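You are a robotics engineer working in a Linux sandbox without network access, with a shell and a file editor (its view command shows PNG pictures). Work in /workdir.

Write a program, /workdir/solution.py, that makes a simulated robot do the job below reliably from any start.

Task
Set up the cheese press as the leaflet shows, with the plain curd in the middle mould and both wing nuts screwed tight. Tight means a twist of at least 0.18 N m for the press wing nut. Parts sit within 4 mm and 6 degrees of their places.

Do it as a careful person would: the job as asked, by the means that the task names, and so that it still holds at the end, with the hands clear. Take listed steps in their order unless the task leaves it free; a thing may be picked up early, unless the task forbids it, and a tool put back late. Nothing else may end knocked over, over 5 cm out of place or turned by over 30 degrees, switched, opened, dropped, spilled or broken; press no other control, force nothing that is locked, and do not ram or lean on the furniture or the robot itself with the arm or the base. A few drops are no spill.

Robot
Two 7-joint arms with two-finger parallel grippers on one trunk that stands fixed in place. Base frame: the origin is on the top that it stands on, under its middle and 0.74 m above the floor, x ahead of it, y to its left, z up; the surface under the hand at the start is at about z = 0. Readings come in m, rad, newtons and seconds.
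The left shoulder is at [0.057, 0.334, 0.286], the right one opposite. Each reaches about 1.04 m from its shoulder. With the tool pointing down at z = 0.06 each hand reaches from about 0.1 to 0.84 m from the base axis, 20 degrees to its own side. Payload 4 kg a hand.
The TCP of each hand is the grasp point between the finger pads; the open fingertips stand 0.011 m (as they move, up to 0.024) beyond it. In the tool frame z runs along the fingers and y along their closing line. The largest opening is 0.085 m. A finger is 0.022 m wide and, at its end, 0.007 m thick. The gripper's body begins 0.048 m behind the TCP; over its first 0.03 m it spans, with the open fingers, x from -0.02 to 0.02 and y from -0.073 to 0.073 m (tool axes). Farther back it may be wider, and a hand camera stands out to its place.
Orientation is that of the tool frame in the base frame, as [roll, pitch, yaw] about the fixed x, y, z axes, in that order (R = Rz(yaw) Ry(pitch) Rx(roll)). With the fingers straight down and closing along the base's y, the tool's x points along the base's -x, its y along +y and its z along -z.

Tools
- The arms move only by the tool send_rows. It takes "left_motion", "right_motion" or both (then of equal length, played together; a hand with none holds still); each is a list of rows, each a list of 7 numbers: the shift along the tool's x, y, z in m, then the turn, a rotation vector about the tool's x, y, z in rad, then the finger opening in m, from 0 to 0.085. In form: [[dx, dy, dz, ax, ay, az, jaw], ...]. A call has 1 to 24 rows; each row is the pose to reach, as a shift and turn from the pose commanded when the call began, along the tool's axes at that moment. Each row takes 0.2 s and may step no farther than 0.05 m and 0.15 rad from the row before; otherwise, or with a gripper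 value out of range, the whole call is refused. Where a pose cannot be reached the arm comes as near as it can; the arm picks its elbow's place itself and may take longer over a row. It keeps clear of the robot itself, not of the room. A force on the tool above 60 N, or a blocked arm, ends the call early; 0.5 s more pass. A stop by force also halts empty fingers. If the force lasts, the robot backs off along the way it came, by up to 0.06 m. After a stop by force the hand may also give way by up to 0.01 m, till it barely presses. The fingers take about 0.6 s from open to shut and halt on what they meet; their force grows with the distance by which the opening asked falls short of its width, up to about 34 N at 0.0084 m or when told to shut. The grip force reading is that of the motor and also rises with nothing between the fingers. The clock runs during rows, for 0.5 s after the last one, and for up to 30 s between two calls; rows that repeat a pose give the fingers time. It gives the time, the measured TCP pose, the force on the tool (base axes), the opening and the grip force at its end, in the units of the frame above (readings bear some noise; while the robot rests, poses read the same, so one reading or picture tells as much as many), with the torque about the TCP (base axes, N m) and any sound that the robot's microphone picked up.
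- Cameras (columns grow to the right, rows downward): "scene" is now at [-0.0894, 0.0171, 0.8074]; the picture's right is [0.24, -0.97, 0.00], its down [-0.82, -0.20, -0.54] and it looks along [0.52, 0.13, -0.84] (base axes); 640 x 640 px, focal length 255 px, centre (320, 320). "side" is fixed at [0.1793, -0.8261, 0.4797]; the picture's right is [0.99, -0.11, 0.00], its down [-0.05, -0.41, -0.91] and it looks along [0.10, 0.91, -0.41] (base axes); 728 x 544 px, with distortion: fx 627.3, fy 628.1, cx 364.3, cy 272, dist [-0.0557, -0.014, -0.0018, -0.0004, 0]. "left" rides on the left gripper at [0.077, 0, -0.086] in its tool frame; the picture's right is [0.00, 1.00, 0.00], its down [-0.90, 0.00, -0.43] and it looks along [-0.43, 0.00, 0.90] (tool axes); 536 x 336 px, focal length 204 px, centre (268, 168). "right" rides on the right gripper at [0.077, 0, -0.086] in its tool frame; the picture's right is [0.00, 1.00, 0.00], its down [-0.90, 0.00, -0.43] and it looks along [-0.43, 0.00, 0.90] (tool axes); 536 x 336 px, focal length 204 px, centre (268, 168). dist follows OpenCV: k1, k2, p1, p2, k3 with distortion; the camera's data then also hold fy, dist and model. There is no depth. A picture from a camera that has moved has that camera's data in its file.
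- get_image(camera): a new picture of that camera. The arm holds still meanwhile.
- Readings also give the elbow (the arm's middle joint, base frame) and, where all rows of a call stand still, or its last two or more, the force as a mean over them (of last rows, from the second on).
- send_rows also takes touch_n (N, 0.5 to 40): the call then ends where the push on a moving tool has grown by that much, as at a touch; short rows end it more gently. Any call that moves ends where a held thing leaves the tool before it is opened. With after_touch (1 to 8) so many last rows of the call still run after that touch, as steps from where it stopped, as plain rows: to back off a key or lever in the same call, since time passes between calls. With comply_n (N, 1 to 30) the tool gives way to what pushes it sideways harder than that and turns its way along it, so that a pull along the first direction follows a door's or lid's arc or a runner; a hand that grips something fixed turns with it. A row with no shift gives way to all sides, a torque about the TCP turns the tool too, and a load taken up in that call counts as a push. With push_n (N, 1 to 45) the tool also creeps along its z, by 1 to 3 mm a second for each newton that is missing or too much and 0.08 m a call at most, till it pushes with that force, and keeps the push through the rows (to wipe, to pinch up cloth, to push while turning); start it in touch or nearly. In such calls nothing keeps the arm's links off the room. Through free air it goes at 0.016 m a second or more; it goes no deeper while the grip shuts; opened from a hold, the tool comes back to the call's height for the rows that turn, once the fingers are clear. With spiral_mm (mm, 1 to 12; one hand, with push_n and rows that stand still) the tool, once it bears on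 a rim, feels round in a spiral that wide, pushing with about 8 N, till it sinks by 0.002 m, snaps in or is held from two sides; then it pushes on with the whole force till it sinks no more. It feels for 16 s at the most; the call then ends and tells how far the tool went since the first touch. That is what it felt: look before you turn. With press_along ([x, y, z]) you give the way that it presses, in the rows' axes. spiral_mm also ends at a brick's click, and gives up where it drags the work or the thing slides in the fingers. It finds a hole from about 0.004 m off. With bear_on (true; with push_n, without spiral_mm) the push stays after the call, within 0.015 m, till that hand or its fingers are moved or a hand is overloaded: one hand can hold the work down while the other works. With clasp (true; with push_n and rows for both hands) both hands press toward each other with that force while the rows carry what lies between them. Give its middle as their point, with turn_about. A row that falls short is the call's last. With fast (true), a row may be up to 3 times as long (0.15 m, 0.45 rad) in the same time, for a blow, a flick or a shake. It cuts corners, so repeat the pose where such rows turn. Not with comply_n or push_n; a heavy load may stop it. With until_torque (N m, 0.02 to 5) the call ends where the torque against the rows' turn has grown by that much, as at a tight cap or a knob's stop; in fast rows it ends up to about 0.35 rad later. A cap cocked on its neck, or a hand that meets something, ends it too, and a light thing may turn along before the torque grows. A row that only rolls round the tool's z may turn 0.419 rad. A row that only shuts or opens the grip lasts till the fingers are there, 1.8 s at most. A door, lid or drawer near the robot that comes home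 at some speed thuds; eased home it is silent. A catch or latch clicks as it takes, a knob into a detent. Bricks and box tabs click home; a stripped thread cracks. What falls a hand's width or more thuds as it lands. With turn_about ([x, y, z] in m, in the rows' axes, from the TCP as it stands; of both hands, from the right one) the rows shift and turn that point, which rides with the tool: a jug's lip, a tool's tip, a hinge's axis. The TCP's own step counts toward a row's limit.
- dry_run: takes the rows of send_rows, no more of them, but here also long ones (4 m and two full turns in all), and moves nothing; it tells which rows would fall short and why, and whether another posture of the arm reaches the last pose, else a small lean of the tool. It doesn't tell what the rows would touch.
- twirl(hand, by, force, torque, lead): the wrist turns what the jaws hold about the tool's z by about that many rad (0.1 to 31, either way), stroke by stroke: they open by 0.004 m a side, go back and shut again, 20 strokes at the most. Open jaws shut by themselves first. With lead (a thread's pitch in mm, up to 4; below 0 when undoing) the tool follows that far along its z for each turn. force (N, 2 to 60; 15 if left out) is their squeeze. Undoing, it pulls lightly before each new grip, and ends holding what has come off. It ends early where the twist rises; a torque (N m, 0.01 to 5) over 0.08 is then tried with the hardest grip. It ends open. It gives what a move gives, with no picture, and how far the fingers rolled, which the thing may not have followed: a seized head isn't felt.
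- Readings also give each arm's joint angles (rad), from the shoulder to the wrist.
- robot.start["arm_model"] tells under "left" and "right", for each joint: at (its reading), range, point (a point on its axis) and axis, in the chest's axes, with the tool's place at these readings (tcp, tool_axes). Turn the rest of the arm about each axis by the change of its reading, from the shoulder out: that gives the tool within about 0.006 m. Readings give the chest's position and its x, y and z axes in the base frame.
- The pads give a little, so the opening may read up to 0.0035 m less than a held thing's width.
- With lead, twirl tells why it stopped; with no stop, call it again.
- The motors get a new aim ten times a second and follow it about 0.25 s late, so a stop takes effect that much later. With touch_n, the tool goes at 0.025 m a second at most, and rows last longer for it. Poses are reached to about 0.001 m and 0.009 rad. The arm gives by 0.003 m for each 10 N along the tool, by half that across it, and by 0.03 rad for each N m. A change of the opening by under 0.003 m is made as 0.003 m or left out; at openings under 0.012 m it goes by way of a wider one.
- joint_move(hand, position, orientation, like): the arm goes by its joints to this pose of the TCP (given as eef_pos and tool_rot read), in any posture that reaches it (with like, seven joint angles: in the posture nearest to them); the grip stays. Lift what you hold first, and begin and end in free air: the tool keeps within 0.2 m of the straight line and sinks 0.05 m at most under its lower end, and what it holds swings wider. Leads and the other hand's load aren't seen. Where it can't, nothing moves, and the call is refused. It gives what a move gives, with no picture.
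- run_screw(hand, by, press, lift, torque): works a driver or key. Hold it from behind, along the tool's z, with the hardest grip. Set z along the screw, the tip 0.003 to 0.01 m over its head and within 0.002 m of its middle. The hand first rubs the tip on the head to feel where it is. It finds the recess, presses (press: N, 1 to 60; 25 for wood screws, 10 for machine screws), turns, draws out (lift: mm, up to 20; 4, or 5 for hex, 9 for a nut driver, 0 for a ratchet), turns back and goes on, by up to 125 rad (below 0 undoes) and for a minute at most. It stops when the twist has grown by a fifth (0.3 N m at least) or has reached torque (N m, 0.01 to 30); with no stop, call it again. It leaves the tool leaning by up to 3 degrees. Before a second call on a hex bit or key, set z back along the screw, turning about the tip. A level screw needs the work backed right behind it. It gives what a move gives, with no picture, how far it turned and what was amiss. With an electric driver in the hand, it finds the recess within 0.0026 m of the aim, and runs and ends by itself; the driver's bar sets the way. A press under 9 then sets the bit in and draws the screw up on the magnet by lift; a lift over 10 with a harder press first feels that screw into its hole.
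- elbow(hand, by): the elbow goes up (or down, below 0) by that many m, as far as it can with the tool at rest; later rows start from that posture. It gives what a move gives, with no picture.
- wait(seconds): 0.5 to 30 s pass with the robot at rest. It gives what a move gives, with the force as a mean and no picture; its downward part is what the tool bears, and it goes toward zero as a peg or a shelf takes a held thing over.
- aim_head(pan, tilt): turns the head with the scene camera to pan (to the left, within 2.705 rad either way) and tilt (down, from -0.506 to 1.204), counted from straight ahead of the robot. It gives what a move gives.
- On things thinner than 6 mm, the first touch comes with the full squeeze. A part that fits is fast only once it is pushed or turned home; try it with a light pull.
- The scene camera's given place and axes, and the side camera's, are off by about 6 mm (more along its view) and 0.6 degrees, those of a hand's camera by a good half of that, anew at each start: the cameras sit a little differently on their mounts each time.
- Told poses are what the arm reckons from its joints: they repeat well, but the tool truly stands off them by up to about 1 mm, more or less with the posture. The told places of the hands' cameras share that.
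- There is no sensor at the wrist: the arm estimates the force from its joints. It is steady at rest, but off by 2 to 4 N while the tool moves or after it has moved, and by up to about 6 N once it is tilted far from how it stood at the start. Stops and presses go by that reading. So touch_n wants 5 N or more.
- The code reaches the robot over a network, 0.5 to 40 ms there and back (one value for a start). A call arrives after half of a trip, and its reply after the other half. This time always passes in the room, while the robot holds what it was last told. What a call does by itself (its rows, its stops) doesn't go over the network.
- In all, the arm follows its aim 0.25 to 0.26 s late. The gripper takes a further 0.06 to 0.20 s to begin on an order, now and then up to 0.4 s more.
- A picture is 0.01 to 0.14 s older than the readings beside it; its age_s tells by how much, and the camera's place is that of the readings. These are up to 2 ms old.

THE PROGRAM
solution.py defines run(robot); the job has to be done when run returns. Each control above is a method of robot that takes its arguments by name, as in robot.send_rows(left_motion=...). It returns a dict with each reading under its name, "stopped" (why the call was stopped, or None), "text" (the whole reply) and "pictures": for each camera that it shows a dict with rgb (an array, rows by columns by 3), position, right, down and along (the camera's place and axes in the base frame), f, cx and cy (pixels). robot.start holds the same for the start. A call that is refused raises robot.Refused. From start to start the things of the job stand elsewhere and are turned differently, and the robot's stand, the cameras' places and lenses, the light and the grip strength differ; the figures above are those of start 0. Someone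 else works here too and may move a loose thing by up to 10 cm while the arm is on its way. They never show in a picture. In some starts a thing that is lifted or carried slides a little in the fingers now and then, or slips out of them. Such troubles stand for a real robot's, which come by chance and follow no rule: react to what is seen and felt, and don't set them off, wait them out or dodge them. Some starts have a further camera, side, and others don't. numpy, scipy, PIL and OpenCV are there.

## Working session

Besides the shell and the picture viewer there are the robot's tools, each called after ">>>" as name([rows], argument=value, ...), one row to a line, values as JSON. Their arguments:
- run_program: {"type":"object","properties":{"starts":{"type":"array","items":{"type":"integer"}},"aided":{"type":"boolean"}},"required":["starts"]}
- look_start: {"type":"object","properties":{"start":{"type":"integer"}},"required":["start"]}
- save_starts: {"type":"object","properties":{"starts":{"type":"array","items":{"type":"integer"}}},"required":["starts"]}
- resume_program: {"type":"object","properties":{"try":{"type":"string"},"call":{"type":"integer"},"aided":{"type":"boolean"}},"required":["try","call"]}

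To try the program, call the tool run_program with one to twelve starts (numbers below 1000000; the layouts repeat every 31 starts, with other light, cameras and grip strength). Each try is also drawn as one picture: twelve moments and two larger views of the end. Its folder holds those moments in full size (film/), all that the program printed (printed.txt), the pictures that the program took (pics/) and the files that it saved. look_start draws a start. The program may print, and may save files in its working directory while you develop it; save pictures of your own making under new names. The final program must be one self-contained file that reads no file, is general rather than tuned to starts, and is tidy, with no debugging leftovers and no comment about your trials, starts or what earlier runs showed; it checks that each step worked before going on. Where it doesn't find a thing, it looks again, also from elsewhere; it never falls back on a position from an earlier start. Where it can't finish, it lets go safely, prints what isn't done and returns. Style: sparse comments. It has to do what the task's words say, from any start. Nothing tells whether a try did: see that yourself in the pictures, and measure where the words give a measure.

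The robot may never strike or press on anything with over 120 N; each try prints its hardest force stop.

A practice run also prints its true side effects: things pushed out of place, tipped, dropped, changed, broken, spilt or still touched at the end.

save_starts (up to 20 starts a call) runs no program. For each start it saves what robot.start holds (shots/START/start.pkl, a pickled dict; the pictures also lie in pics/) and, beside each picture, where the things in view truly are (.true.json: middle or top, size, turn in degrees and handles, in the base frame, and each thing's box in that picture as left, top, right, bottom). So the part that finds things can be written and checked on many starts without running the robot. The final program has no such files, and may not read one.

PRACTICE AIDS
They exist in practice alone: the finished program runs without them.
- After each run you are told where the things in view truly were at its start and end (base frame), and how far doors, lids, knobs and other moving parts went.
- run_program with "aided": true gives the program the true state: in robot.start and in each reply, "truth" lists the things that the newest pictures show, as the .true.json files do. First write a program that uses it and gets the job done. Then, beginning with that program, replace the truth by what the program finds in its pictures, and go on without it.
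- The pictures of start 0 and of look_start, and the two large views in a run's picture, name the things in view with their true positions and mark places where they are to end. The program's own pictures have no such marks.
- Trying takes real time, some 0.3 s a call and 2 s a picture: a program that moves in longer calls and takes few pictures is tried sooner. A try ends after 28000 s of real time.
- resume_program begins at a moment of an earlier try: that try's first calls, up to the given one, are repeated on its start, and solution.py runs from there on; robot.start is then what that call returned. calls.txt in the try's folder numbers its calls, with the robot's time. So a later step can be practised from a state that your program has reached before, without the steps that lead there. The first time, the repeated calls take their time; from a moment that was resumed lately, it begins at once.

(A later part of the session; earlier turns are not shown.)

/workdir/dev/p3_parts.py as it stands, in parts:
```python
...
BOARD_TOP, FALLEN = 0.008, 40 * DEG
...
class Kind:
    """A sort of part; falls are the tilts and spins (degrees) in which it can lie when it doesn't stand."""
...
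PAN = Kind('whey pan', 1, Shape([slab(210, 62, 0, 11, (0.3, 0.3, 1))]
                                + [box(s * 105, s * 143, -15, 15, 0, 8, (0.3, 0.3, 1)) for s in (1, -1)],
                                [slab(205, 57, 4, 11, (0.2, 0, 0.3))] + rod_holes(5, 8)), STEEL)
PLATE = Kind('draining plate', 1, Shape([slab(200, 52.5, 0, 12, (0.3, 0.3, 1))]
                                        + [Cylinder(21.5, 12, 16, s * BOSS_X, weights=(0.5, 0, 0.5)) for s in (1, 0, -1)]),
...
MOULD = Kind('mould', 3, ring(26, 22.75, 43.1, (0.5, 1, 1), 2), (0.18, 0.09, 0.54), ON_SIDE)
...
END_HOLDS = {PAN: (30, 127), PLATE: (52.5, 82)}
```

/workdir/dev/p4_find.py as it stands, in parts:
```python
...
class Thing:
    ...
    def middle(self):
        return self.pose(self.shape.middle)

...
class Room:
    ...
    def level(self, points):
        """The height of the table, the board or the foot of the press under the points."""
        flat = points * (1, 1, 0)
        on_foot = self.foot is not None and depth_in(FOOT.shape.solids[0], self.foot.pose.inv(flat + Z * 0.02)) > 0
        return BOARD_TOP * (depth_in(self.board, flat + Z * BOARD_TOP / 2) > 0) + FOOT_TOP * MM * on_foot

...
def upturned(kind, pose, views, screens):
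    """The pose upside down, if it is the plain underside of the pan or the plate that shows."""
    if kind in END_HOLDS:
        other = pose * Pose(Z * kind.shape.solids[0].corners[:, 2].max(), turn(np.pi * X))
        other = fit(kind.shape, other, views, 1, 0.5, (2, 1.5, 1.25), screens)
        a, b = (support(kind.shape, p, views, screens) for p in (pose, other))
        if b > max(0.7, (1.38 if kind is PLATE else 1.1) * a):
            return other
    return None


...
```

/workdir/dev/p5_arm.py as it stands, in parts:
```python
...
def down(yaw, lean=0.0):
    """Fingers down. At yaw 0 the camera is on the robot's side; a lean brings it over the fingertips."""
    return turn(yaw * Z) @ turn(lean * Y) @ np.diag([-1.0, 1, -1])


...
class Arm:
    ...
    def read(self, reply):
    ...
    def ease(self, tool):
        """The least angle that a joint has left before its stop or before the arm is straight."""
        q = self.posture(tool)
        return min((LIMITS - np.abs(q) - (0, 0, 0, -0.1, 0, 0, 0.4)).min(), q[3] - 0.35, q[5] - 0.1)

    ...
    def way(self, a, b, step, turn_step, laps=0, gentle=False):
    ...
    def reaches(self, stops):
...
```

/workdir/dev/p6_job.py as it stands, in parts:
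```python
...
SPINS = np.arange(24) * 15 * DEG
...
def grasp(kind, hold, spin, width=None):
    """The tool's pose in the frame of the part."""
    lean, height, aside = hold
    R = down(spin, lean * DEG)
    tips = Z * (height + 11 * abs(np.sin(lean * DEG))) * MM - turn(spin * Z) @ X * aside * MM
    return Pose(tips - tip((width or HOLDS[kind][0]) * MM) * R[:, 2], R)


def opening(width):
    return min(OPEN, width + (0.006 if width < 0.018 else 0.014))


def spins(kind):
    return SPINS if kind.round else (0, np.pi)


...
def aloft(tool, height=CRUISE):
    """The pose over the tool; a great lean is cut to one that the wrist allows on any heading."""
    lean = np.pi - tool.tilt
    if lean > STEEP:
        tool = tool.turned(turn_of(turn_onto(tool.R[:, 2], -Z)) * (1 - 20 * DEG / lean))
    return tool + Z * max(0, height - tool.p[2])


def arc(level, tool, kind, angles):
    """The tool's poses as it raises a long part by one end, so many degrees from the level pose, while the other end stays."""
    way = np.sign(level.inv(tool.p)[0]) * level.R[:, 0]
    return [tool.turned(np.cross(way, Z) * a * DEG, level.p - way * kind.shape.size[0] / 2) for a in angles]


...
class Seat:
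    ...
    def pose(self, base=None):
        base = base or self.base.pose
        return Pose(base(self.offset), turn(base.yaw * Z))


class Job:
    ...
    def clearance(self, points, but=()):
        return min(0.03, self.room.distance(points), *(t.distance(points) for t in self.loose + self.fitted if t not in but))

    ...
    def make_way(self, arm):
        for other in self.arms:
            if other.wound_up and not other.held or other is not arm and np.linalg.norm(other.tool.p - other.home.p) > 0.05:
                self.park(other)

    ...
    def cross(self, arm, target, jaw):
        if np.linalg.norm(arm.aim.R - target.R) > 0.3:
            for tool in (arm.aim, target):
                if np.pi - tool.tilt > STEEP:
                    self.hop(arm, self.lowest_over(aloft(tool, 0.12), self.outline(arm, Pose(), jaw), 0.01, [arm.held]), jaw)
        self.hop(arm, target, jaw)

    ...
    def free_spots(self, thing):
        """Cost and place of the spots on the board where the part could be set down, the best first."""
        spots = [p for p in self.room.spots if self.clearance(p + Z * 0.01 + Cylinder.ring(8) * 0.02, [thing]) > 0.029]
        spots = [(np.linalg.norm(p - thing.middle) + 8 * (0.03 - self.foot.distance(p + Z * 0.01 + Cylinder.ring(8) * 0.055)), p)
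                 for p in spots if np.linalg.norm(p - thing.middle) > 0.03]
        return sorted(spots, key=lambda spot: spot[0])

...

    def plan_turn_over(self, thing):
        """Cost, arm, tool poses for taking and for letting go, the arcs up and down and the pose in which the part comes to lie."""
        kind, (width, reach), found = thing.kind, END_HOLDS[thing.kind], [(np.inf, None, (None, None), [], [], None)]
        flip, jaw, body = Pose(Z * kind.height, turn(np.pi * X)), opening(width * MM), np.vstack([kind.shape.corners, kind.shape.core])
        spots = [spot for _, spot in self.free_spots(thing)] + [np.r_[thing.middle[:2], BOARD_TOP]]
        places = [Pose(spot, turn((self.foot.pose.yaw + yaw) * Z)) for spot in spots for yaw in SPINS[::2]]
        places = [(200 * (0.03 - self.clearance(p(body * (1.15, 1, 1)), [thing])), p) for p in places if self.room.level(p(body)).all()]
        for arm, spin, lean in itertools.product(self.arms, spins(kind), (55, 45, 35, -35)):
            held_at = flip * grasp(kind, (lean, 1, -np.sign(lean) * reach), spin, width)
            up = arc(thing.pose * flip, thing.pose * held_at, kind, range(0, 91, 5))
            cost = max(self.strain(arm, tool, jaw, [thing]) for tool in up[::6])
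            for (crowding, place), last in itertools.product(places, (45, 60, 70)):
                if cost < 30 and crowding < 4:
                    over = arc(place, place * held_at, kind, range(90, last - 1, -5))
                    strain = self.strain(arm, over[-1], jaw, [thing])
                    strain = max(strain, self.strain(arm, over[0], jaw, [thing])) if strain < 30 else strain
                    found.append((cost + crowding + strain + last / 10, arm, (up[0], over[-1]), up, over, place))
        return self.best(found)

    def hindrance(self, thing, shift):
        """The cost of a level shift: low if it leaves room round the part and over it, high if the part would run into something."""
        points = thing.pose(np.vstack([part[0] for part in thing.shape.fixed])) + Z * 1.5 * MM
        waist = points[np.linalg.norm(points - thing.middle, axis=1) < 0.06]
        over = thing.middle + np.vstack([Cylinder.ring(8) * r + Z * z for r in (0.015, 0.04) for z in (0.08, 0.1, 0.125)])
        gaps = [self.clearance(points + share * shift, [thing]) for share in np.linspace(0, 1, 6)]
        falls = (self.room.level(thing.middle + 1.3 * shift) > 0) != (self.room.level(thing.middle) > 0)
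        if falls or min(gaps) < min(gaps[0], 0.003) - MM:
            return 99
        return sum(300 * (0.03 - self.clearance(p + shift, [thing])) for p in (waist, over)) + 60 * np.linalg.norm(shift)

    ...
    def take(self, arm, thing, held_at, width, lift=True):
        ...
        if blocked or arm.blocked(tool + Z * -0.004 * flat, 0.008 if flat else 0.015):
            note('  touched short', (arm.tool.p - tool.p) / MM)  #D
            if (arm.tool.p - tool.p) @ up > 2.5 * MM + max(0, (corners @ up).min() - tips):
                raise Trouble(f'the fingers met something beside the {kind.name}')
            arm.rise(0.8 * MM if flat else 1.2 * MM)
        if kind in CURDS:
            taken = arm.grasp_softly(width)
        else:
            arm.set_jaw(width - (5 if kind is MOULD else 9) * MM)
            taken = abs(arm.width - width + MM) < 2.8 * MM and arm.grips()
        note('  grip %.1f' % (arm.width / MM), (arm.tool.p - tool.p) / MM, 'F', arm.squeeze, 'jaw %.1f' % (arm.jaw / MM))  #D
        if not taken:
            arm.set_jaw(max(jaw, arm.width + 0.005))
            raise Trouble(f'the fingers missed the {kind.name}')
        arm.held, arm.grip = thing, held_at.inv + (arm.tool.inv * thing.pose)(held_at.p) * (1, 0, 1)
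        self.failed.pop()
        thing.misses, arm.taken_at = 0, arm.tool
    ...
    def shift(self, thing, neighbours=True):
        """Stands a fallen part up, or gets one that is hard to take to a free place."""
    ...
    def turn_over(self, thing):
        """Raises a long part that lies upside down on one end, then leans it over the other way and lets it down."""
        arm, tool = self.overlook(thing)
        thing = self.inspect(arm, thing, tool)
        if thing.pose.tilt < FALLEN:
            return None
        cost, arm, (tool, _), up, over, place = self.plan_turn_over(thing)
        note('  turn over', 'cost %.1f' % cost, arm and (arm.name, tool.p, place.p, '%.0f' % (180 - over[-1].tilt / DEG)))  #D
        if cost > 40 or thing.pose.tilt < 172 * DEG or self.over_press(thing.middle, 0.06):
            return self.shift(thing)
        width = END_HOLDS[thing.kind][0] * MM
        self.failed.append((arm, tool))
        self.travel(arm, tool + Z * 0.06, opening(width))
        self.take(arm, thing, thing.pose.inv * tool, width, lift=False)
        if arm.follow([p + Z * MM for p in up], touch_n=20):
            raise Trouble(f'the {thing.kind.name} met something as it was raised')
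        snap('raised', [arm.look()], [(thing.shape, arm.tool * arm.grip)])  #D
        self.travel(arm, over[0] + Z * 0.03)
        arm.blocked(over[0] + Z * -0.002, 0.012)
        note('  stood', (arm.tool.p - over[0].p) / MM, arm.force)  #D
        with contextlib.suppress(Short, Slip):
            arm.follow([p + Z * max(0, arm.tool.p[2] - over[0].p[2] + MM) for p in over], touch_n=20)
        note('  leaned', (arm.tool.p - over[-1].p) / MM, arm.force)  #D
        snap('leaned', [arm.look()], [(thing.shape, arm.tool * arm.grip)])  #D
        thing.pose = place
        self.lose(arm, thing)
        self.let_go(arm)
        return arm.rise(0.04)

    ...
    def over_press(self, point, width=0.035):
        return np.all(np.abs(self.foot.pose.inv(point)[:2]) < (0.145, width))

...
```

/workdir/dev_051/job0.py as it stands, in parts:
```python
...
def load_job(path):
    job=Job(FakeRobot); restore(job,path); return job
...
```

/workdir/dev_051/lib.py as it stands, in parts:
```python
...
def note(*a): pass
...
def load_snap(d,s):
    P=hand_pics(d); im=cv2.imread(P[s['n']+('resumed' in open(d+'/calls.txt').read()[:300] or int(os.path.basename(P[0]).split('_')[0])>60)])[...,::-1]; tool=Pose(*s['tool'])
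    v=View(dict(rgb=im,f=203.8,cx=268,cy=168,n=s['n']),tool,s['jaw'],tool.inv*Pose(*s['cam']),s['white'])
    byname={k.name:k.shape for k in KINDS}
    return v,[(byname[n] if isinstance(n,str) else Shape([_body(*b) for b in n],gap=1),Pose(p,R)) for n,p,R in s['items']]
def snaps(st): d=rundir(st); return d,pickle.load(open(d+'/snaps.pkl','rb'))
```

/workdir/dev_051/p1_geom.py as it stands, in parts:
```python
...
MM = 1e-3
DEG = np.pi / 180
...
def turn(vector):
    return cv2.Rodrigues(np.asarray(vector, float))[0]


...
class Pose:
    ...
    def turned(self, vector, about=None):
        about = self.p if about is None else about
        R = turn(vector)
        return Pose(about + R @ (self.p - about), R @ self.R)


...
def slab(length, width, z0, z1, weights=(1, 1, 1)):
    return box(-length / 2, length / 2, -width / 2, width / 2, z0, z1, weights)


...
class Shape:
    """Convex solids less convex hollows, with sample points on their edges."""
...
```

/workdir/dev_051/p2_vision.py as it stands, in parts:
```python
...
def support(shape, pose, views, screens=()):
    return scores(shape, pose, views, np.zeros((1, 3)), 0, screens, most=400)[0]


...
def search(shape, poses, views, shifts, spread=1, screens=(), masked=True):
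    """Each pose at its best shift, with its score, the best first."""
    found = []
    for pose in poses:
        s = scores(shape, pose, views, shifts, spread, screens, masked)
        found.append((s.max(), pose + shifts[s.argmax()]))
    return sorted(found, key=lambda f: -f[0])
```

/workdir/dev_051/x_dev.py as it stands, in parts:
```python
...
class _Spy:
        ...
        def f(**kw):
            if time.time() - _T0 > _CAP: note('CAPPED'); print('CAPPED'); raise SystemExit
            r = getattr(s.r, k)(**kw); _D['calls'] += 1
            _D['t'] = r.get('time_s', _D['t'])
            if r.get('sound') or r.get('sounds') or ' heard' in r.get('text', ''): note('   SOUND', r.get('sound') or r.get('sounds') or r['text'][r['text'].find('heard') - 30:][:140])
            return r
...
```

```bash
cd /workdir; cat > /tmp/w/t_face2.py <<'E'
from dev.lib import *
import sys
kind=PAN
for d in sorted(glob.glob('/workdir/runs/'+sys.argv[1])):
    if not os.path.exists(d+'/snaps.pkl'): continue
    try: _,S=snaps(os.path.basename(d))
    except Exception: continue
    G={}
    for s in S:
        if s['name'] in('see '+kind.name,'placed '+kind.name): G.setdefault((s['name'][:3],s['call']),[]).append(s)
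    out=[]
    for key,ss in G.items():
        try: L=[load_snap(d,s) for s in ss]
        except Exception: continue
        views=[l[0] for l in L]; pose=L[0][1][-1][1]
        if pose.tilt>FALLEN: pose=pose*Pose(Z*kind.height,turn(np.pi*X))
        r=[max(support(Shape([slab(205-2*i,57-2*i,3.9,4,(0,0,1))]),pose,[v]) for v in views) for i in (0,1,2,3,4)]
        out.append('%s%d %s'%(key[0][0],key[1],' '.join('%.2f'%x for x in r)))
    print(os.path.basename(d)[:3],d[-4:],' | '.join(out))
E
./py /tmp/w/t_face2.py '05[14]_*'
```

```text
051 3044 s51 0.90 0.91 0.91 0.84 0.74 | s86 0.93 0.93 0.92 0.86 0.81 | p123 0.91 0.90 0.91 0.92 0.90
051 3045 s51 0.91 0.90 0.87 0.77 0.61 | p87 0.90 0.92 0.92 0.90 0.82
051 3046 s51 0.88 0.89 0.90 0.80 0.65 | s94 0.88 0.89 0.89 0.77 0.66 | p130 0.84 0.84 0.86 0.86 0.81
051 3047 s51 0.92 0.91 0.88 0.81 0.62 | s86 0.93 0.93 0.91 0.83 0.81 | p121 0.88 0.87 0.89 0.90 0.87
051 3048 s51 0.92 0.92 0.90 0.82 0.66 | p86 0.91 0.91 0.92 0.91 0.88
051 3049 s51 0.92 0.93 0.90 0.87 0.74 | s86 0.90 0.91 0.90 0.82 0.78 | s126 0.93 0.93 0.90 0.85 0.79 | p167 0.91 0.91 0.91 0.90 0.82
051 3050 s51 0.88 0.88 0.87 0.75 0.63 | p88 0.83 0.84 0.86 0.86 0.79
051 3051 s51 0.92 0.92 0.86 0.85 0.70 | s94 0.92 0.92 0.88 0.85 0.72 | p129 0.88 0.88 0.90 0.89 0.88
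051 3052 s51 0.92 0.93 0.91 0.84 0.70 | p88 0.90 0.90 0.89 0.87 0.84
051 3053 s51 0.92 0.92 0.89 0.82 0.66 | p86 0.90 0.91 0.91 0.89 0.82
051 3054 s51 0.90 0.89 0.90 0.82 0.71 | s91 0.90 0.92 0.91 0.84 0.76 | s152 0.90 0.81 0.79 0.81 0.74 | p190 0.85 0.85 0.87 0.88 0.83
051 3055 s50 0.92 0.93 0.92 0.88 0.78 | p82 0.90 0.91 0.92 0.91 0.88
054 3044 s51 0.87 0.86 0.80 0.65 0.61 | s62 0.87 0.87 0.82 0.65 0.62 | s78 0.80 0.84 0.84 0.85 0.80 | s85 0.90 0.91 0.90 0.83 0.72 | s124 0.91 0.91 0.91 0.84 0.75 | s179 0.88 0.78 0.78 0.81 0.74 | s218 0.93 0.94 0.92 0.89 0.80 | p253 0.90 0.91 0.91 0.92 0.90
054 3050 s51 0.85 0.85 0.83 0.62 0.55 | s60 0.86 0.87 0.83 0.59 0.54 | s76 0.70 0.74 0.75 0.79 0.73 | s83 0.87 0.89 0.87 0.74 0.61 | p121 0.83 0.84 0.87 0.87 0.81
054 3053 s51 0.90 0.87 0.74 0.64 0.58 | s100 0.49 0.40 0.24 0.11 0.12 | s137 0.53 0.38 0.24 0.10 0.12 | s175 0.31 0.26 0.27 0.24 0.17 | s191 0.54 0.30 0.27 0.21 0.15 | p226 0.70 0.50 0.39 0.35 0.32
054 3055 s50 0.86 0.80 0.71 0.72 0.66 | s88 0.64 0.73 0.82 0.79 0.72 | s95 0.92 0.93 0.91 0.86 0.81 | p132 0.88 0.91 0.91 0.91 0.89
```

```bash
cd /workdir; cat > /tmp/w/e2.py <<'E'
from dev.ed import ed
ed('p4_find.py','''        a, b = (support(kind.shape, p, views, screens) for p in (pose, other))
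        if b > max(0.7, (1.38 if kind is PLATE else 1.1) * a):
            return other
''','''        a, b = (support(kind.shape, p, views, screens) for p in (pose, other))
        if b > max(0.7, 1.38 * a) if kind is PLATE else b > 0.6 and all(support(PAN_FLOOR, pose, [v], screens) < 0.5 for v in views):
            return other
''')
ed('p3_parts.py','''PLATE = Kind(''','''PAN_FLOOR = Shape([slab(201, 53, 3.9, 4, (0, 0, 1))])
PLATE = Kind(''')
s=open('/workdir/dev/p6_job.py').read()
a=s.index('    def plan_turn_over'); b=s.index('    def hindrance')
s=s[:a]+'''    def plan_turn_over(self, thing):
        """The arm, the tool's arcs up and down, and the pose in which the part comes to lie; None if there is no way."""
        kind, (width, reach), found = thing.kind, END_HOLDS[thing.kind], []
        flip, jaw, body = Pose(Z * kind.height, turn(np.pi * X)), opening(width * MM), np.vstack([kind.shape.corners, kind.shape.core])
        spots = [spot for _, spot in self.free_spots(thing)] + [np.r_[thing.middle[:2], BOARD_TOP]]
        places = [Pose(spot, turn((self.foot.pose.yaw + yaw) * Z)) for spot in spots for yaw in SPINS[::2]]
        places = [(200 * (0.03 - self.clearance(p(body * (1.15, 1, 1)), [thing])), p) for p in places if self.room.level(p(body)).all()]
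        for arm, spin, lean in itertools.product(self.arms, spins(kind), (55, 45, 35, 20, -20, -35)):
            held_at, ends = flip * grasp(kind, (lean, 1, -np.sign(lean) * reach), spin, width), []
            up = arc(thing.pose * flip, thing.pose * held_at, kind, range(0, 91, 5))
            cost = max(self.strain(arm, tool, jaw, [thing]) for tool in up[::6])
            for (crowding, place), last in itertools.product(places, (45, 60, 70)):
                if cost < 30 and crowding < 4.5:
                    over = arc(place, place * held_at, kind, range(90, last - 1, -5))
                    strain = self.strain(arm, over[-1], jaw, [thing])
                    strain = max(strain, self.strain(arm, over[0], jaw, [thing])) if strain < 30 else strain
                    ends.append((cost + crowding + strain + last / 10 + np.linalg.norm(over[0].R - up[-1].R), arm, up, over, place))
            found += sorted(ends, key=lambda e: e[0])[:2]
        for cost, arm, up, over, place in sorted(found, key=lambda f: f[0]):
            self.make_way(arm)
            if cost < 40 and arm.reaches([aloft(arm.aim), aloft(up[0]), up[0], up[9], up[-1], over[0], over[-1]]):
                note('  turn over', 'cost %.1f' % cost, arm.name, up[0].p, place.p, [round(180 - p.tilt / DEG) for p in (up[0], up[-1], over[-1])])  #D
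                return arm, up, over, place
        return None

'''+s[b:]
old=s[s.index("        cost, arm, (tool, _), up, over, place = self.plan_turn_over(thing)"):s.index("        width = END_HOLDS[thing.kind][0] * MM\n")]
s=s.replace(old,'''        plan = thing.pose.tilt > 172 * DEG and not self.over_press(thing.middle, 0.06) and self.plan_turn_over(thing)
        if not plan:
            return self.shift(thing)
        arm, up, over, place = plan
''')
s=s.replace('''        width = END_HOLDS[thing.kind][0] * MM
        self.failed.append((arm, tool))
''','''        tool, width = up[0], END_HOLDS[thing.kind][0] * MM
        self.failed.append((arm, tool))
''')
open('/workdir/dev/p6_job.py','w').write(s)
E
./py /tmp/w/e2.py
cat > dev/x_stop.py <<'E'


_CAP = 1100
_try = Job.try_seat
def try_seat(job, seat):
    if seat.kind is MOULD: raise SystemExit
    return _try(job, seat)
Job.try_seat = try_seat
E
grep -v "steady\|settle\|coarse\|dry" runs/051_start3055/log.txt | cut -c1-170 | awk '$1>=82 && $1<=160'; sed -n 95,104p runs/051_start3055/calls.txt | cut -c1-200
```

```text
  82   placed [ 0.1  -0.45  0.78] yaw 0.15 tilt 1.3 judge 0.76
  82 == draining plate [0. 0. 4.]
  83   plan left cost 2.0 lean 0 [0.4  0.39 0.03] [0.65 2.17 0.47 1.08]
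  90   seen draining plate 0.75 moved [ 1.06 -0.11  2.73] z 6.8 tilt 0.0
  90   there 0.72 support 0.80
  95   there 0.65 support 0.79
  97   grip 52.8 [0.47 0.33 0.1 ] F 31.8 jaw 43.5
  99    stop stopped in row 6 (left hand): the held thing left the tool; the commanded pose is now the measured one [2.5 0.2 1. ] [-0.11  0.37  0.11]
  99   TROUBLE stopped in row 6 (left hand): the held thing left the tool; the commanded pose is now the measured one [(0.0432, 0.0), (0.0852, 0.1)]
 114   foot 0.81 0.80 [ 0.29 -0.12 -0.  ] -0.01
 121   retraced [('draining plate', array([363.08, 393.03,  18.78]), 0, 88, 0.59), ('draining plate', array([363.06, 393.01,  18.81]), 0, 88, 0.61)]
 122   plan left cost 50.6 lean 0 [0.36 0.39 0.04] [0.6  2.3  0.42 1.02]
 123   shift cost 50.7 ('left', array([35.,  0.,  4.]), '0', array([0.43, 0.43, 0.03]), '0')
 130   seen draining plate 0.54 moved [ 0.19 -0.2   0.06] z 10.9 tilt 0.5
 130   there 0.49 support 0.60
 131   shift cost 50.2 ('left', array([35., -0.,  4.]), '0', array([0.43, 0.43, 0.03]), '0')
 132   slide left cost 2.4 lean 0 jaw 4 [363.3  392.93  51.1 ] [23.1  -9.55 -0.  ]
 136   slid True [ 1.   -0.03 -3.3 ] [22.3 -8.4  0. ] [-0.4  2.3  9.1] w 0.0
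 139    stop stopped in row 1 (left hand): the held thing left the tool; the commanded pose is now the measured one [2.6 2.5 1. ] [-0.54  0.4  -0.01]
 139   TROUBLE stopped in row 1 (left hand): the held thing left the tool; the commanded pose is now the measured one [(0.004, 0.0), (0.0852, 0.1)]
 145   plan left cost 2.2 lean 0 [0.39 0.38 0.04] [0.62 2.24 0.46 1.05]
 151   seen draining plate 0.56 moved [-0.14 -2.67  0.09] z 10.8 tilt 0.3
 151   there 0.55 support 0.61
 156   there 0.49 support 0.59
 158   grip 52.8 [-0.17 -0.32 -0.09] F 31.0 jaw 43.5
 160    stop stopped in row 6 (left hand): the held thing left the tool; the commanded pose is now the measured one [ 0.3  1.2 -1.5] [-0.3   0.12  0.05]
 160   TROUBLE stopped in row 6 (left hand): the held thing left the tool; the commanded pose is now the measured one [(0.0432, 0.0), (0.0852, 0.1)]
95 177.0 s get_image
96 178.5 s send_rows
97 179.4 s send_rows
98 180.8 s send_rows
99 183.5 s send_rows
100 184.5 s wait
101 185.5 s wait
102 186.5 s wait
103 187.5 s wait
104 188.5 s wait
```

```bash
cd /workdir; R=051_start3055/state82.pkl ./mk dev/x_dev.py dev/x_stop.py
```

```text
2203 solution.py
```

>>> resume_program(try="051_start3055", call=100)

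```text
start 3055: the program ran to its end; ended at 956 s after 355 calls; force stops 0; side effects: none; picture: runs/055_start3055/film.png
truly, at the start (base frame, m): cheese press foot middle [0.38, 0.1, 0.088], turned -90.0 degrees; whey pan middle [0.495, 0.375, 0.014], turned -90.0 degrees; draining plate middle [0.405, 0.39, 0.016], turned -90.0 degrees; cheese mould middle [0.495, -0.11, 0.03], turned -90.0 degrees; chilli curd middle [0.427, -0.205, 0.021], turned -70.0 degrees; cheese follower middle [0.335, -0.11, 0.024], turned -90.0 degrees; cheese mould middle [0.495, -0.195, 0.03], turned -90.0 degrees; plain curd middle [0.424, -0.307, 0.021], turned 113.0 degrees; cheese follower middle [0.157, -0.041, 0.016], turned -38.0 degrees; cheese mould middle [0.504, -0.346, 0.026], turned 161.0 degrees; herb curd middle [0.474, 0.05, 0.021], turned 8.0 degrees; cheese follower middle [0.346, -0.315, 0.024], turned -34.0 degrees; wooden press bar middle [0.312, 0.37, 0.025], turned -90.0 degrees; red press bar middle [0.252, 0.37, 0.022], turned -90.0 degrees; press spring middle [0.242, 0.146, 0.02], turned -146.0 degrees; brass press washer middle [0.255, -0.096, 0.017], turned -90.0 degrees
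truly, at the end (base frame, m): cheese press foot middle [0.38, 0.1, 0.088], turned -90.0 degrees; whey pan middle [0.38, 0.1, 0.038], turned -90.0 degrees; draining plate middle [0.406, 0.468, 0.108], turned -148.0 degrees; cheese mould middle [0.495, -0.11, 0.03], turned -90.0 degrees; chilli curd middle [0.427, -0.205, 0.021], turned -70.0 degrees; cheese follower middle [0.335, -0.11, 0.024], turned -90.0 degrees; cheese mould middle [0.495, -0.195, 0.03], turned -90.0 degrees; plain curd middle [0.424, -0.307, 0.021], turned 113.0 degrees; cheese follower middle [0.157, -0.041, 0.016], turned -38.0 degrees; cheese mould middle [0.504, -0.346, 0.026], turned 161.0 degrees; herb curd middle [0.474, 0.05, 0.021], turned 8.0 degrees; cheese follower middle [0.346, -0.315, 0.024], turned -34.0 degrees; wooden press bar middle [0.312, 0.37, 0.025], turned -90.0 degrees; red press bar middle [0.252, 0.37, 0.022], turned -90.0 degrees; press spring middle [0.242, 0.146, 0.02], turned -146.0 degrees; brass press washer middle [0.255, -0.096, 0.017], turned -90.0 degrees
CAPPED
```

```bash
cd /workdir; grep -v "steady\|settle\|coarse" runs/055_start3055/log.txt | cut -c1-170 | head -120
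```

```text
  82 == draining plate [0. 0. 4.]
  83   plan left cost 2.0 lean 0 [0.4  0.39 0.03] [0.65 2.17 0.47 1.08]
  89   seen draining plate 0.17 moved [ -51.73 -114.58   38.03] z 42.1 tilt 7.4
  89   there 0.00 support 0.25
  89   TROUBLE the draining plate is no longer there [(0.0852, 0.0), (0.0852, 0.1)]
 119 stock [('wooden ', 312, 370, 24, 0, 0.98), ('red bar', 252, 370, 21, 0, 0.92), ('chilli ', 427, -205, 21, 0, 0.87), ('herb cu', 474, 50, 21, 0, 0.85), ('washer', 255
 121   dry left hand would fall short: row 5, 6, 7, 8 (row 5: joint 6, 7 at its end (1 is at the shoulder); short by 0.003 m and 0.367 rad; another posture of the arm rea
 122   plan left cost 55.2 lean 0 [0.36 0.39 0.04] [0.6  2.3  0.42 1.03]
 123   dry left hand would fall short: row 5, 6, 7, 8, 9 (row 5: joint 6, 7 at its end (1 is at the shoulder); short by 0.004 m and 0.506 rad; another posture of the arm 
 124   dry left hand would fall short: row 5, 6, 7, 8, 9 (row 5: joint 6, 7 at its end (1 is at the shoulder); short by 0.004 m and 0.663 rad; another posture of the arm 
 125   shift cost 52.0 ('left', array([70.,  0.,  4.]), '0', array([0.43, 0.52, 0.03]), '0')
 133   seen draining plate 0.58 moved [-0.27 -0.18 -0.71] z 10.6 tilt 0.4
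 133   UPTURNED
 133   there 0.81 support 0.89
 140   seen draining plate 0.57 moved [-0.62  0.53  2.74] z 11.0 tilt 0.3
 140   UPTURNED
 140   there 0.80 support 0.89
 141   shift cost 53.4 ('left', array([70., -0., 12.]), '0', array([0.43, 0.47, 0.03]), '0')
 148   seen draining plate 0.58 moved [-0.27  0.34  2.61] z 11.0 tilt 0.3
 148   UPTURNED
 148   there 0.82 support 0.89
 149   shift cost 53.2 ('left', array([70., -0., 12.]), '0', array([0.43, 0.47, 0.03]), '0')
 150   slide left cost 2.4 lean 0 jaw 4 [363.11 392.35  48.77] [23.1  -9.55 -0.  ]
 154   slid True [-0.11  0.25 -0.67] [23.4 -9.1 -0.5] [-1.6  1.9  9.1] w 0.0
 156    stop stopped in row 1 (left hand): the held thing left the tool; the commanded pose is now the measured one [0.5 0.7 1.7] [-0.22  0.1   0.19]
 165   seen draining plate 0.63 moved [-11.79   9.91   3.59] z 12.0 tilt 1.3
 165   UPTURNED
 165   there 0.74 support 0.85
 166   dry left hand would fall short: row 11, 12, 15, 16 (row 11: joint 4 at its end (1 is at the shoulder); short by 0.004 m and 1.169 rad; another posture of the arm r
 167   dry left hand would fall short: row 11, 12, 15, 16, 17, 18, 19 (row 11: joint 4 at its end (1 is at the shoulder); short by 0.004 m and 1.169 rad; another posture 
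 168   dry left hand would fall short: row 11, 12, 19, 20 (row 11: joint 4 at its end (1 is at the shoulder); short by 0.003 m and 0.925 rad; another posture of the arm r
 169   dry left hand would fall short: row 11, 12, 19, 20 (row 11: joint 4 at its end (1 is at the shoulder); short by 0.003 m and 0.925 rad; another posture of the arm r
 170   dry left hand would fall short: row 6, 7, 8, 9, 10, 11, 12, 13, 14, 15 (row 6: joint 4 at its end (1 is at the shoulder); short by 0.005 m and 0.209 rad; another p
 171   dry left hand would fall short: row 6, 7, 8, 9, 10, 11, 12, 13, 14, 15 (row 6: joint 4 at its end (1 is at the shoulder); short by 0.005 m and 0.209 rad; another p
 172   shift cost 9.0 ('left', array([69., -0., 12.]), '15', array([0.43, 0.47, 0.03]), '15')
 178   seen draining plate 0.59 moved [-1.07 -1.51  1.71] z 11.0 tilt 0.6
 178   UPTURNED
 178   there 0.78 support 0.85
 179   shift cost 9.3 ('left', array([69., -0., 12.]), '15', array([0.43, 0.47, 0.03]), '15')
 185   there 0.68 support 0.83
 187   grip 52.8 [ 0.07 -0.09 -0.39] F 31.1 jaw 43.5
 194   set down [0.43 0.4  0.02]
 201   seen draining plate 0.59 moved [-0.11  1.12  3.32] z 11.8 tilt 1.7
 201   UPTURNED
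 201   there 0.72 support 0.79
 202   turn over cost 11.8 left [0.43 0.5  0.03] [0.38 0.4  0.01] [45, 45, 65]
 209   there 0.83 support 0.89
 211   grip 53.2 [ 0.38  0.41 -0.08] F 29.8 jaw 43.5
 217    stop stopped in row 20 (left hand): the held thing left the tool; the commanded pose is now the measured one [ 0.8  2.1 -0.3] [-0.27  0.34  0.17]
 221   TROUBLE stopped in row 20 (left hand): the held thing left the tool; the commanded pose is now the measured one [(0.0439, 0.0), (0.0852, 0.0)]
 239   foot 0.80 0.80 [-0.01 -0.33 -0.  ] -0.04
 240   dry left hand would fall short: row 6, 7, 8 (row 6: joint 6, 7 at its end (1 is at the shoulder); short by 0.013 m and 1.047 rad; another posture of the arm reache
 241   dry left hand would fall short: row 5, 6, 7, 8 (row 5: joint 6, 7 at its end (1 is at the shoulder); short by 0.02 m and 1.414 rad; another posture of the arm reac
 248   retraced []
 273 stock [('wooden ', 312, 370, 24, 0, 0.98), ('red bar', 252, 370, 21, 0, 0.92), ('chilli ', 427, -205, 21, 0, 0.87), ('herb cu', 474, 50, 21, 0, 0.85), ('washer', 255
 319 stock [('wooden ', 312, 370, 24, 0, 0.98), ('red bar', 252, 370, 21, 0, 0.92), ('chilli ', 427, -205, 21, 0, 0.87), ('herb cu', 474, 50, 21, 0, 0.85), ('washer', 255
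 319   hunches []
 328   retraced []
 337   retraced []
 349   retraced []
 349   TROUBLE no draining plate is in sight [(0.0852, 0.0), (0.0852, 0.1)]
 380 stock [('wooden ', 312, 370, 24, 0, 0.98), ('red bar', 252, 370, 21, 0, 0.92), ('chilli ', 427, -205, 21, 0, 0.87), ('herb cu', 474, 50, 21, 0, 0.85), ('washer', 255
 436 stock [('wooden ', 312, 370, 24, 0, 0.98), ('red bar', 252, 370, 21, 0, 0.92), ('chilli ', 427, -205, 21, 0, 0.87), ('herb cu', 474, 50, 21, 0, 0.85), ('washer', 255
 436   hunches []
 437 CAPPED
 437 end t 955.6
```

```bash
cd /workdir; cat > /tmp/w/slips.py <<'E'
import glob,re,collections
C=collections.Counter(); N=collections.Counter(); L=[]
for f in sorted(glob.glob('/workdir/runs/0[345]*_start*/log.txt')):
    cur=None; lines=open(f).read().split('\n')
    for i,l in enumerate(lines):
        m=re.search(r'== ([a-z ]+)',l)
        if m: cur=m.group(1).strip(); N[cur]+=1
        if 'TROUBLE' in l and ('left the tool' in l or 'not in the fingers' in l):
            C[cur]+=1
            if cur in('draining plate','whey pan'):
                r=[x for x in lines[i:i+25] if 'retraced' in x]
                L.append((f[14:27],cur[:5],l[:5],l[l.find('row'):][:6],r[0][16:110] if r else ''))
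print({k:(C[k],N[k]) for k in N})
for x in L: print(*x)
E
./py /tmp/w/slips.py; sed -n 205,222p runs/055_start3055/calls.txt | tr '\n' ';'
```

```text
{'whey pan': (5, 96), 'draining plate': (13, 95), 'mould': (3, 238), 'chilli curd': (12, 77), 'plain curd': (14, 76), 'herb curd': (18, 76), 'follower': (2, 228), 'wooden bar': (2, 75), 'spring': (5, 148), 'red bar': (6, 73), 'washer': (2, 146), 'wing nut': (10, 151), 'tighten': (7, 81), 'fetch wooden bar': (0, 6), 'drag whey pan': (0, 6), 'drag draining plate': (0, 6), 'drag wooden bar': (0, 6), 'drag red bar': (0, 6), 'fetch wing nut': (0, 7), 'fetch spring': (0, 1), 'topple spring': (0, 7), 'fetch toppled spring': (0, 7), 'topple wing nut': (0, 7), 'fetch toppled wing nut': (1, 5)}
034_start1034 whey    60  row 6  
041_start2028 whey    60  row 4  [('whey pan', array([494.44, 275.74,  13.88]), 0, 90, np.float64(0.8))]
041_start2055 drain  143  row 4  [('draining plate', array([404.8 , 289.51,  14.91]), 1, 90, np.float64(0.71))]
041_start2065 drain  139  row 4  [('draining plate', array([354.85, 290.59,  14.39]), 0, 90, np.float64(0.79))]
041_start2065 drain  178  row 4  [('draining plate', array([342.89, 191.59,  28.39]), 1, 92, np.float64(0.53))]
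041_start2070 drain  101  row 5  [('draining plate', array([372.81, 279.97,  30.51]), 0, 87, np.float64(0.48))]
043_start2045 drain  141  row 6  [('draining plate', array([300.85,   4.81,  14.42]), 1, 91, np.float64(0.83))]
044_start2070 drain  104  row 6  [('draining plate', array([389.84, 392.26,  15.56]), 1, 91, 0.67), ('draining plate', array([3
044_start2070 drain  142  row 6  [('draining plate', array([377.46, 392.65,  15.8 ]), 0, 91, 0.67), ('draining plate', array([3
044_start3024 whey    59  row 5  [('whey pan', array([493.94, 375.21,  12.72]), 0, 91, 0.67), ('whey pan', array([493.76, 375.1
044_start3024 drain  154  row 5  [('draining plate', array([443.79, 125.68,  33.85]), 29, 80, 0.69), ('draining plate', array([
051_start3046 whey    60  row 6  [('whey pan', array([495.5 , 272.68,  13.32]), 0, 89, 0.64), ('whey pan', array([495.77, 271.8
051_start3054 drain  209  row 6  [('draining plate', array([275.52,   9.78,  22.14]), 1, 90, 0.53)]
051_start3055 drain   99  row 6  [('draining plate', array([363.08, 393.03,  18.78]), 0, 88, 0.59), ('draining plate', array([3
051_start3055 drain  139  row 1  [('draining plate', array([386.5 , 382.08,  18.22]), 0, 90, 0.6), ('draining plate', array([38
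051_start3055 drain  160  row 6  [('draining plate', array([386.5 , 382.08,  18.22]), 0, 90, 0.6), ('draining plate', array([38
054_start3044 whey   137  row 4  [('whey pan', array([492.76, 318.16,  13.34]), 1, 92, 0.83), ('whey pan', array([492.74, 318.1
055_start3055 drain  221  row 20 []
205 336.4 s send_rows;206 337.6 s send_rows;207 338.4 s send_rows;208 339.7 s send_rows;209 340.6 s send_rows;210 344.5 s send_rows;211 345.4 s send_rows;212 347.1 s send_rows;213 347.3 s dry_run;214 351.1 s send_rows;215 352.1 s wait;216 352.1 s get_image;217 353.5 s send_rows;218 354.5 s wait;219 354.5 s get_image;220 362.9 s dry_run;221 365.9 s send_rows;222 367.7 s send_rows;
```

```bash
cd /workdir; cat > /tmp/w/e3.py <<'E'
from dev.ed import ed
ed('p6_job.py','''    return [tool.turned(np.cross(way, Z) * a * DEG, level.p - way * kind.shape.size[0] / 2) for a in angles]
''','''    axis, end = np.cross(way, Z), level.p - way * kind.shape.size[0] / 2
    return [tool.turned(axis * a, end) + Z * kind.height * max(0, -np.cos(a)) for a in np.array(angles) * DEG]
''')
ed('p6_job.py','''kind, range(0, 91, 5))
            cost = max(self.strain(arm, tool, jaw, [thing]) for tool in up[::6])
''','''kind, range(0, 106, 5))
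            cost = max(self.strain(arm, tool, jaw, [thing]) for tool in up[::7])
''')
ed('p6_job.py','''range(90, last - 1, -5))''','''range(75, last - 1, -5))''')
ed('p6_job.py','''up[0], up[9], up[-1], over[0], over[-1]])''','''*up[::7], over[0], over[-1]])''')
ed('p6_job.py','''width - (5 if kind is MOULD else 9) * MM)''','''width - (5 if kind in (MOULD, PLATE) else 9) * MM)''')
ed('p6_job.py','''"""Raises a long part that lies upside down on one end, then leans it over the other way and lets it down."""''',
 '''"""Raises a long part that lies upside down by one end till it leans the other way, and lets it down at a free place."""''')
E
./py /tmp/w/e3.py; cat > /tmp/w/t_turn.py <<'E'
from dev.job0 import *
for d in sorted(glob.glob('/workdir/runs/051_*')):
  S=sorted(int(f[5:-4]) for f in os.listdir(d) if f.startswith('state'))
  for st,kind in ((S[0],PAN),(S[1],PLATE)):
    job=load_job(os.path.basename(d)+'/state%d.pkl'%st); job.make_way=lambda a:0
    for a in job.arms: a.reaches=lambda s:True
    t=[t for t in job.loose if t.kind is kind][0]
    t.pose=Pose(np.r_[t.pose.p[:2],0.008],turn(t.pose.yaw*Z))*Pose(Z*kind.height,turn(np.pi*X))
    if '3054' in d and kind is PLATE: t.pose.p[:]=(0.275,0.01,0.031)
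    t0=time.time(); plan=job.plan_turn_over(t)
    print(d[-4:],kind.name[:5],'%.1fs'%(time.time()-t0),end=' ')
    if plan:
        arm,up,over,place=plan
        print(arm.name,t.middle[:2],place.p[:2],'turn %.1f'%np.linalg.norm(up[-1].R-over[0].R),len(over),[(round(180-p.tilt/DEG),round(float(arm.ease(p)),2)) for p in (up[0],up[-1],over[0],over[-1])],end='')
    print()
E
./py /tmp/w/t_turn.py | grep -v "turn over"
```

```text
3044 whey  0.5s 
3044 drain 1.0s left [0.4  0.29] [0.47 0.3 ] turn 2.8 7 [(55, 0.02), (50, 0.21), (50, 0.81), (80, 0.51)]
3045 whey  0.5s 
3045 drain 1.4s left [0.4  0.29] [0.4  0.29] turn 0.7 4 [(55, 0.02), (50, 0.21), (50, 0.41), (65, 0.44)]
3046 whey  0.5s 
3046 drain 1.2s left [0.41 0.29] [0.48 0.3 ] turn 2.8 7 [(55, 0.02), (50, 0.21), (50, 0.81), (80, 0.52)]
3047 whey  0.5s 
3047 drain 1.0s left [0.41 0.29] [0.47 0.3 ] turn 2.8 7 [(55, 0.02), (50, 0.21), (50, 0.81), (80, 0.52)]
3048 whey  0.5s 
3048 drain 1.0s left [0.41 0.29] [0.47 0.3 ] turn 2.8 7 [(55, 0.02), (50, 0.21), (50, 0.81), (80, 0.51)]
3049 whey  0.5s 
3049 drain 1.0s left [0.4  0.29] [0.47 0.3 ] turn 2.8 7 [(55, 0.02), (50, 0.21), (50, 0.81), (80, 0.52)]
3050 whey  0.5s 
3050 drain 0.6s 
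3051 whey  0.5s 
3051 drain 2.0s left [0.4  0.36] [0.38 0.3 ] turn 2.8 7 [(55, 0.04), (50, 0.27), (50, 0.53), (80, 0.61)]
3052 whey  0.5s 
3052 drain 1.1s left [0.4  0.29] [0.47 0.3 ] turn 2.8 7 [(55, 0.02), (50, 0.21), (50, 0.81), (80, 0.52)]
3053 whey  0.5s 
3053 drain 1.6s left [0.41 0.34] [0.47 0.35] turn 0.0 2 [(55, 0.05), (50, 0.29), (50, 0.54), (55, 0.47)]
3054 whey  0.5s 
3054 drain 0.5s 
3055 whey  0.5s 
3055 drain 1.9s left [0.4  0.39] [0.47 0.4 ] turn 0.0 4 [(55, 0.07), (50, 0.36), (50, 0.6), (65, 0.39)]
```

```bash
cd /workdir; cat > /tmp/w/e4.py <<'E'
from dev.ed import ed
ed('p6_job.py','''kind, range(0, 106, 5))
            cost = max(self.strain(arm, tool, jaw, [thing]) for tool in up[::7])
''','''kind, range(0, 76, 5))
            cost = max(self.strain(arm, tool, jaw, [thing]) for tool in up[::5])
''')
ed('p6_job.py','''range(75, last - 1, -5))''','''range(105, last - 1, -5))''')
ed('p6_job.py','''*up[::7], over[0], over[-1]])''','''*up[::5], over[0], over[-1]])''')
ed('p6_job.py','''"""Raises a long part that lies upside down by one end till it leans the other way, and lets it down at a free place."""''',
 '''"""Raises a long part that lies upside down by one end, carries it aslant to a free place and leans it over there."""''')
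E
./py /tmp/w/e4.py; ./py /tmp/w/t_turn.py | grep -v "turn over"; R=051_start3055/state82.pkl ./mk dev/x_dev.py dev/x_stop.py
```

```text
3044 whey  1.0s left [0.49 0.27] [0.49 0.27] turn 0.0 13 [(35, 0.68), (40, 0.6), (40, 0.87), (100, 0.05)]
3044 drain 2.0s left [0.4  0.29] [0.4  0.29] turn 2.8 13 [(35, 0.26), (40, 0.49), (40, 0.53), (100, 0.36)]
3045 whey  0.5s 
3045 drain 3.2s left [0.4  0.29] [0.4  0.29] turn 2.8 13 [(35, 0.26), (40, 0.49), (40, 0.53), (100, 0.35)]
3046 whey  1.0s left [0.5  0.27] [0.5  0.27] turn 0.0 13 [(35, 0.68), (40, 0.6), (40, 0.87), (100, 0.05)]
3046 drain 2.0s left [0.41 0.29] [0.41 0.29] turn 2.8 13 [(35, 0.26), (40, 0.49), (40, 0.53), (100, 0.36)]
3047 whey  1.0s left [0.49 0.27] [0.49 0.27] turn 0.0 13 [(35, 0.68), (40, 0.6), (40, 0.87), (100, 0.05)]
3047 drain 2.1s left [0.41 0.29] [0.41 0.29] turn 2.8 13 [(35, 0.26), (40, 0.49), (40, 0.53), (100, 0.36)]
3048 whey  0.9s left [0.49 0.26] [0.49 0.26] turn 2.8 13 [(55, 0.17), (20, 0.44), (20, 0.58), (80, 0.48)]
3048 drain 1.9s left [0.41 0.29] [0.41 0.29] turn 2.8 13 [(35, 0.26), (40, 0.49), (40, 0.53), (100, 0.36)]
3049 whey  0.8s left [0.49 0.28] [0.49 0.28] turn 0.0 13 [(35, 0.68), (40, 0.6), (40, 0.87), (100, 0.05)]
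3049 drain 1.8s left [0.4  0.29] [0.4  0.29] turn 2.8 13 [(35, 0.26), (40, 0.49), (40, 0.53), (100, 0.36)]
3050 whey  0.8s left [0.44 0.27] [0.44 0.27] turn 0.0 8 [(35, 0.74), (40, 0.59), (40, 0.8), (75, 0.18)]
3050 drain 1.5s left [0.35 0.29] [0.42 0.3 ] turn 2.8 13 [(35, 0.19), (40, 0.52), (40, 0.59), (100, 0.32)]
3051 whey  0.9s left [0.49 0.28] [0.49 0.28] turn 0.0 13 [(35, 0.68), (40, 0.6), (40, 0.87), (100, 0.05)]
3051 drain 2.7s left [0.4  0.36] [0.38 0.3 ] turn 2.8 13 [(35, 0.25), (40, 0.54), (40, 0.47), (100, 0.37)]
3052 whey  0.9s left [0.49 0.28] [0.49 0.28] turn 0.0 13 [(35, 0.68), (40, 0.6), (40, 0.87), (100, 0.06)]
3052 drain 2.0s left [0.4  0.29] [0.4  0.29] turn 2.8 13 [(35, 0.26), (40, 0.49), (40, 0.53), (100, 0.36)]
3053 whey  1.0s left [0.5  0.33] [0.5  0.33] turn 0.0 13 [(35, 0.75), (40, 0.51), (40, 0.94), (100, 0.13)]
3053 drain 2.3s left [0.41 0.34] [0.47 0.35] turn 2.8 10 [(35, 0.25), (40, 0.55), (40, 0.77), (85, 0.41)]
3054 whey  0.5s 
3054 drain 0.8s left [0.28 0.01] [0.47 0.3 ] turn 0.0 10 [(35, 0.46), (40, 0.19), (40, 0.74), (85, 0.02)]
3055 whey  1.0s left [0.49 0.37] [0.49 0.37] turn 0.0 8 [(35, 0.82), (40, 0.41), (40, 0.91), (75, 0.3)]
3055 drain 2.0s left [0.4  0.39] [0.47 0.4 ] turn 0.0 10 [(55, 0.07), (20, 0.67), (20, 0.87), (65, 0.39)]
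2204 solution.py
```

>>> resume_program(try="051_start3055", call=82)

```text
start 3055: the program ran to its end; ended at 213 s after 48 calls; force stops 0; side effects: none; picture: runs/056_start3055/film.png
truly, at the start (base frame, m): cheese press foot middle [0.38, 0.1, 0.088], turned -90.0 degrees; whey pan middle [0.495, 0.375, 0.014], turned -90.0 degrees; draining plate middle [0.405, 0.39, 0.016], turned -90.0 degrees; cheese mould middle [0.495, -0.11, 0.03], turned -90.0 degrees; chilli curd middle [0.427, -0.205, 0.021], turned -70.0 degrees; cheese follower middle [0.335, -0.11, 0.024], turned -90.0 degrees; cheese mould middle [0.495, -0.195, 0.03], turned -90.0 degrees; plain curd middle [0.424, -0.307, 0.021], turned 113.0 degrees; cheese follower middle [0.157, -0.041, 0.016], turned -38.0 degrees; cheese mould middle [0.504, -0.346, 0.026], turned 161.0 degrees; herb curd middle [0.474, 0.05, 0.021], turned 8.0 degrees; cheese follower middle [0.346, -0.315, 0.024], turned -34.0 degrees; wooden press bar middle [0.312, 0.37, 0.025], turned -90.0 degrees; red press bar middle [0.252, 0.37, 0.022], turned -90.0 degrees; press spring middle [0.242, 0.146, 0.02], turned -146.0 degrees; brass press washer middle [0.255, -0.096, 0.017], turned -90.0 degrees
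truly, at the end (base frame, m): cheese press foot middle [0.38, 0.1, 0.088], turned -90.0 degrees; whey pan middle [0.38, 0.1, 0.038], turned -90.0 degrees; draining plate middle [0.38, 0.101, 0.044], turned -90.0 degrees; cheese mould middle [0.495, -0.11, 0.03], turned -90.0 degrees; chilli curd middle [0.427, -0.205, 0.021], turned -70.0 degrees; cheese follower middle [0.335, -0.11, 0.024], turned -90.0 degrees; cheese mould middle [0.495, -0.195, 0.03], turned -90.0 degrees; plain curd middle [0.424, -0.307, 0.021], turned 113.0 degrees; cheese follower middle [0.157, -0.041, 0.016], turned -38.0 degrees; cheese mould middle [0.504, -0.346, 0.026], turned 161.0 degrees; herb curd middle [0.474, 0.05, 0.021], turned 8.0 degrees; cheese follower middle [0.346, -0.315, 0.024], turned -34.0 degrees; wooden press bar middle [0.312, 0.37, 0.025], turned -90.0 degrees; red press bar middle [0.252, 0.37, 0.022], turned -90.0 degrees; press spring middle [0.242, 0.146, 0.02], turned -146.0 degrees; brass press washer middle [0.255, -0.096, 0.017], turned -90.0 degrees
```

```bash
cd /workdir; grep -v "steady\|settle\|coarse" $(ls -d runs/*_start3055 | tail -1)/log.txt | cut -c1-170 | head -100
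```

```text
  82 == draining plate [0. 0. 4.]
  83   plan left cost 2.0 lean 0 [0.4  0.39 0.03] [0.65 2.17 0.47 1.08]
  90   seen draining plate 0.76 moved [ 1.13 -0.2   2.65] z 6.7 tilt 0.1
  90   there 0.72 support 0.81
  95   there 0.65 support 0.79
  97   grip 52.8 [-0.28  0.05  0.21] F 21.2 jaw 47.5
 103   in hand 0.75 0.77 [ 0.24 -0.01  2.57 -0.88] [ 0.52  0.13  4.38 -0.45] w 52.8
 108   in hand 0.76 0.78 [ 0.27  0.    2.73 -0.93] [ 0.46  0.07  4.14 -0.48] w 52.8
 113   in hand 0.75 0.77 [ 0.27 -0.04  2.74 -0.93] [0.25 0.25 4.69 0.28] w 52.8
 113   seat [ 0.16  1.53 -0.72] 0.02 support [0.82 0.78 0.84]
 122   enter False [-0.02 -0.14  0.86] depth 7.0 release 0.0 [1.3 0.6 4.2]
 122   down [-0.02 -0.14  0.86] [1.3 0.6 4.2]
 130   placed [-0.73 -0.1   2.11] yaw -0.14 tilt 1.4 judge 0.70
 130 == mould [66.  0. 12.]
 130 end t 212.9
```

```bash
cd /workdir; cat > dev/x_stop2.py <<'E'


_CAP = 800
_try = Job.try_seat
ONCE = []
def try_seat(job, seat):
    if seat.kind is MOULD: raise SystemExit
    if not ONCE:
        ONCE.append(1)
        t = [t for t in job.loose if t.kind is PLATE][0]
        t.pose, t.score = Pose((0.363, 0.393, 0.011), turn(88 * DEG * Z)) * Pose(Z * 0.012, turn(np.pi * X)), 0.6
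    return _try(job, seat)
Job.try_seat = try_seat
E
R=051_start3055/state82.pkl ./mk dev/x_dev.py dev/x_stop2.py
```

```text
2209 solution.py
```

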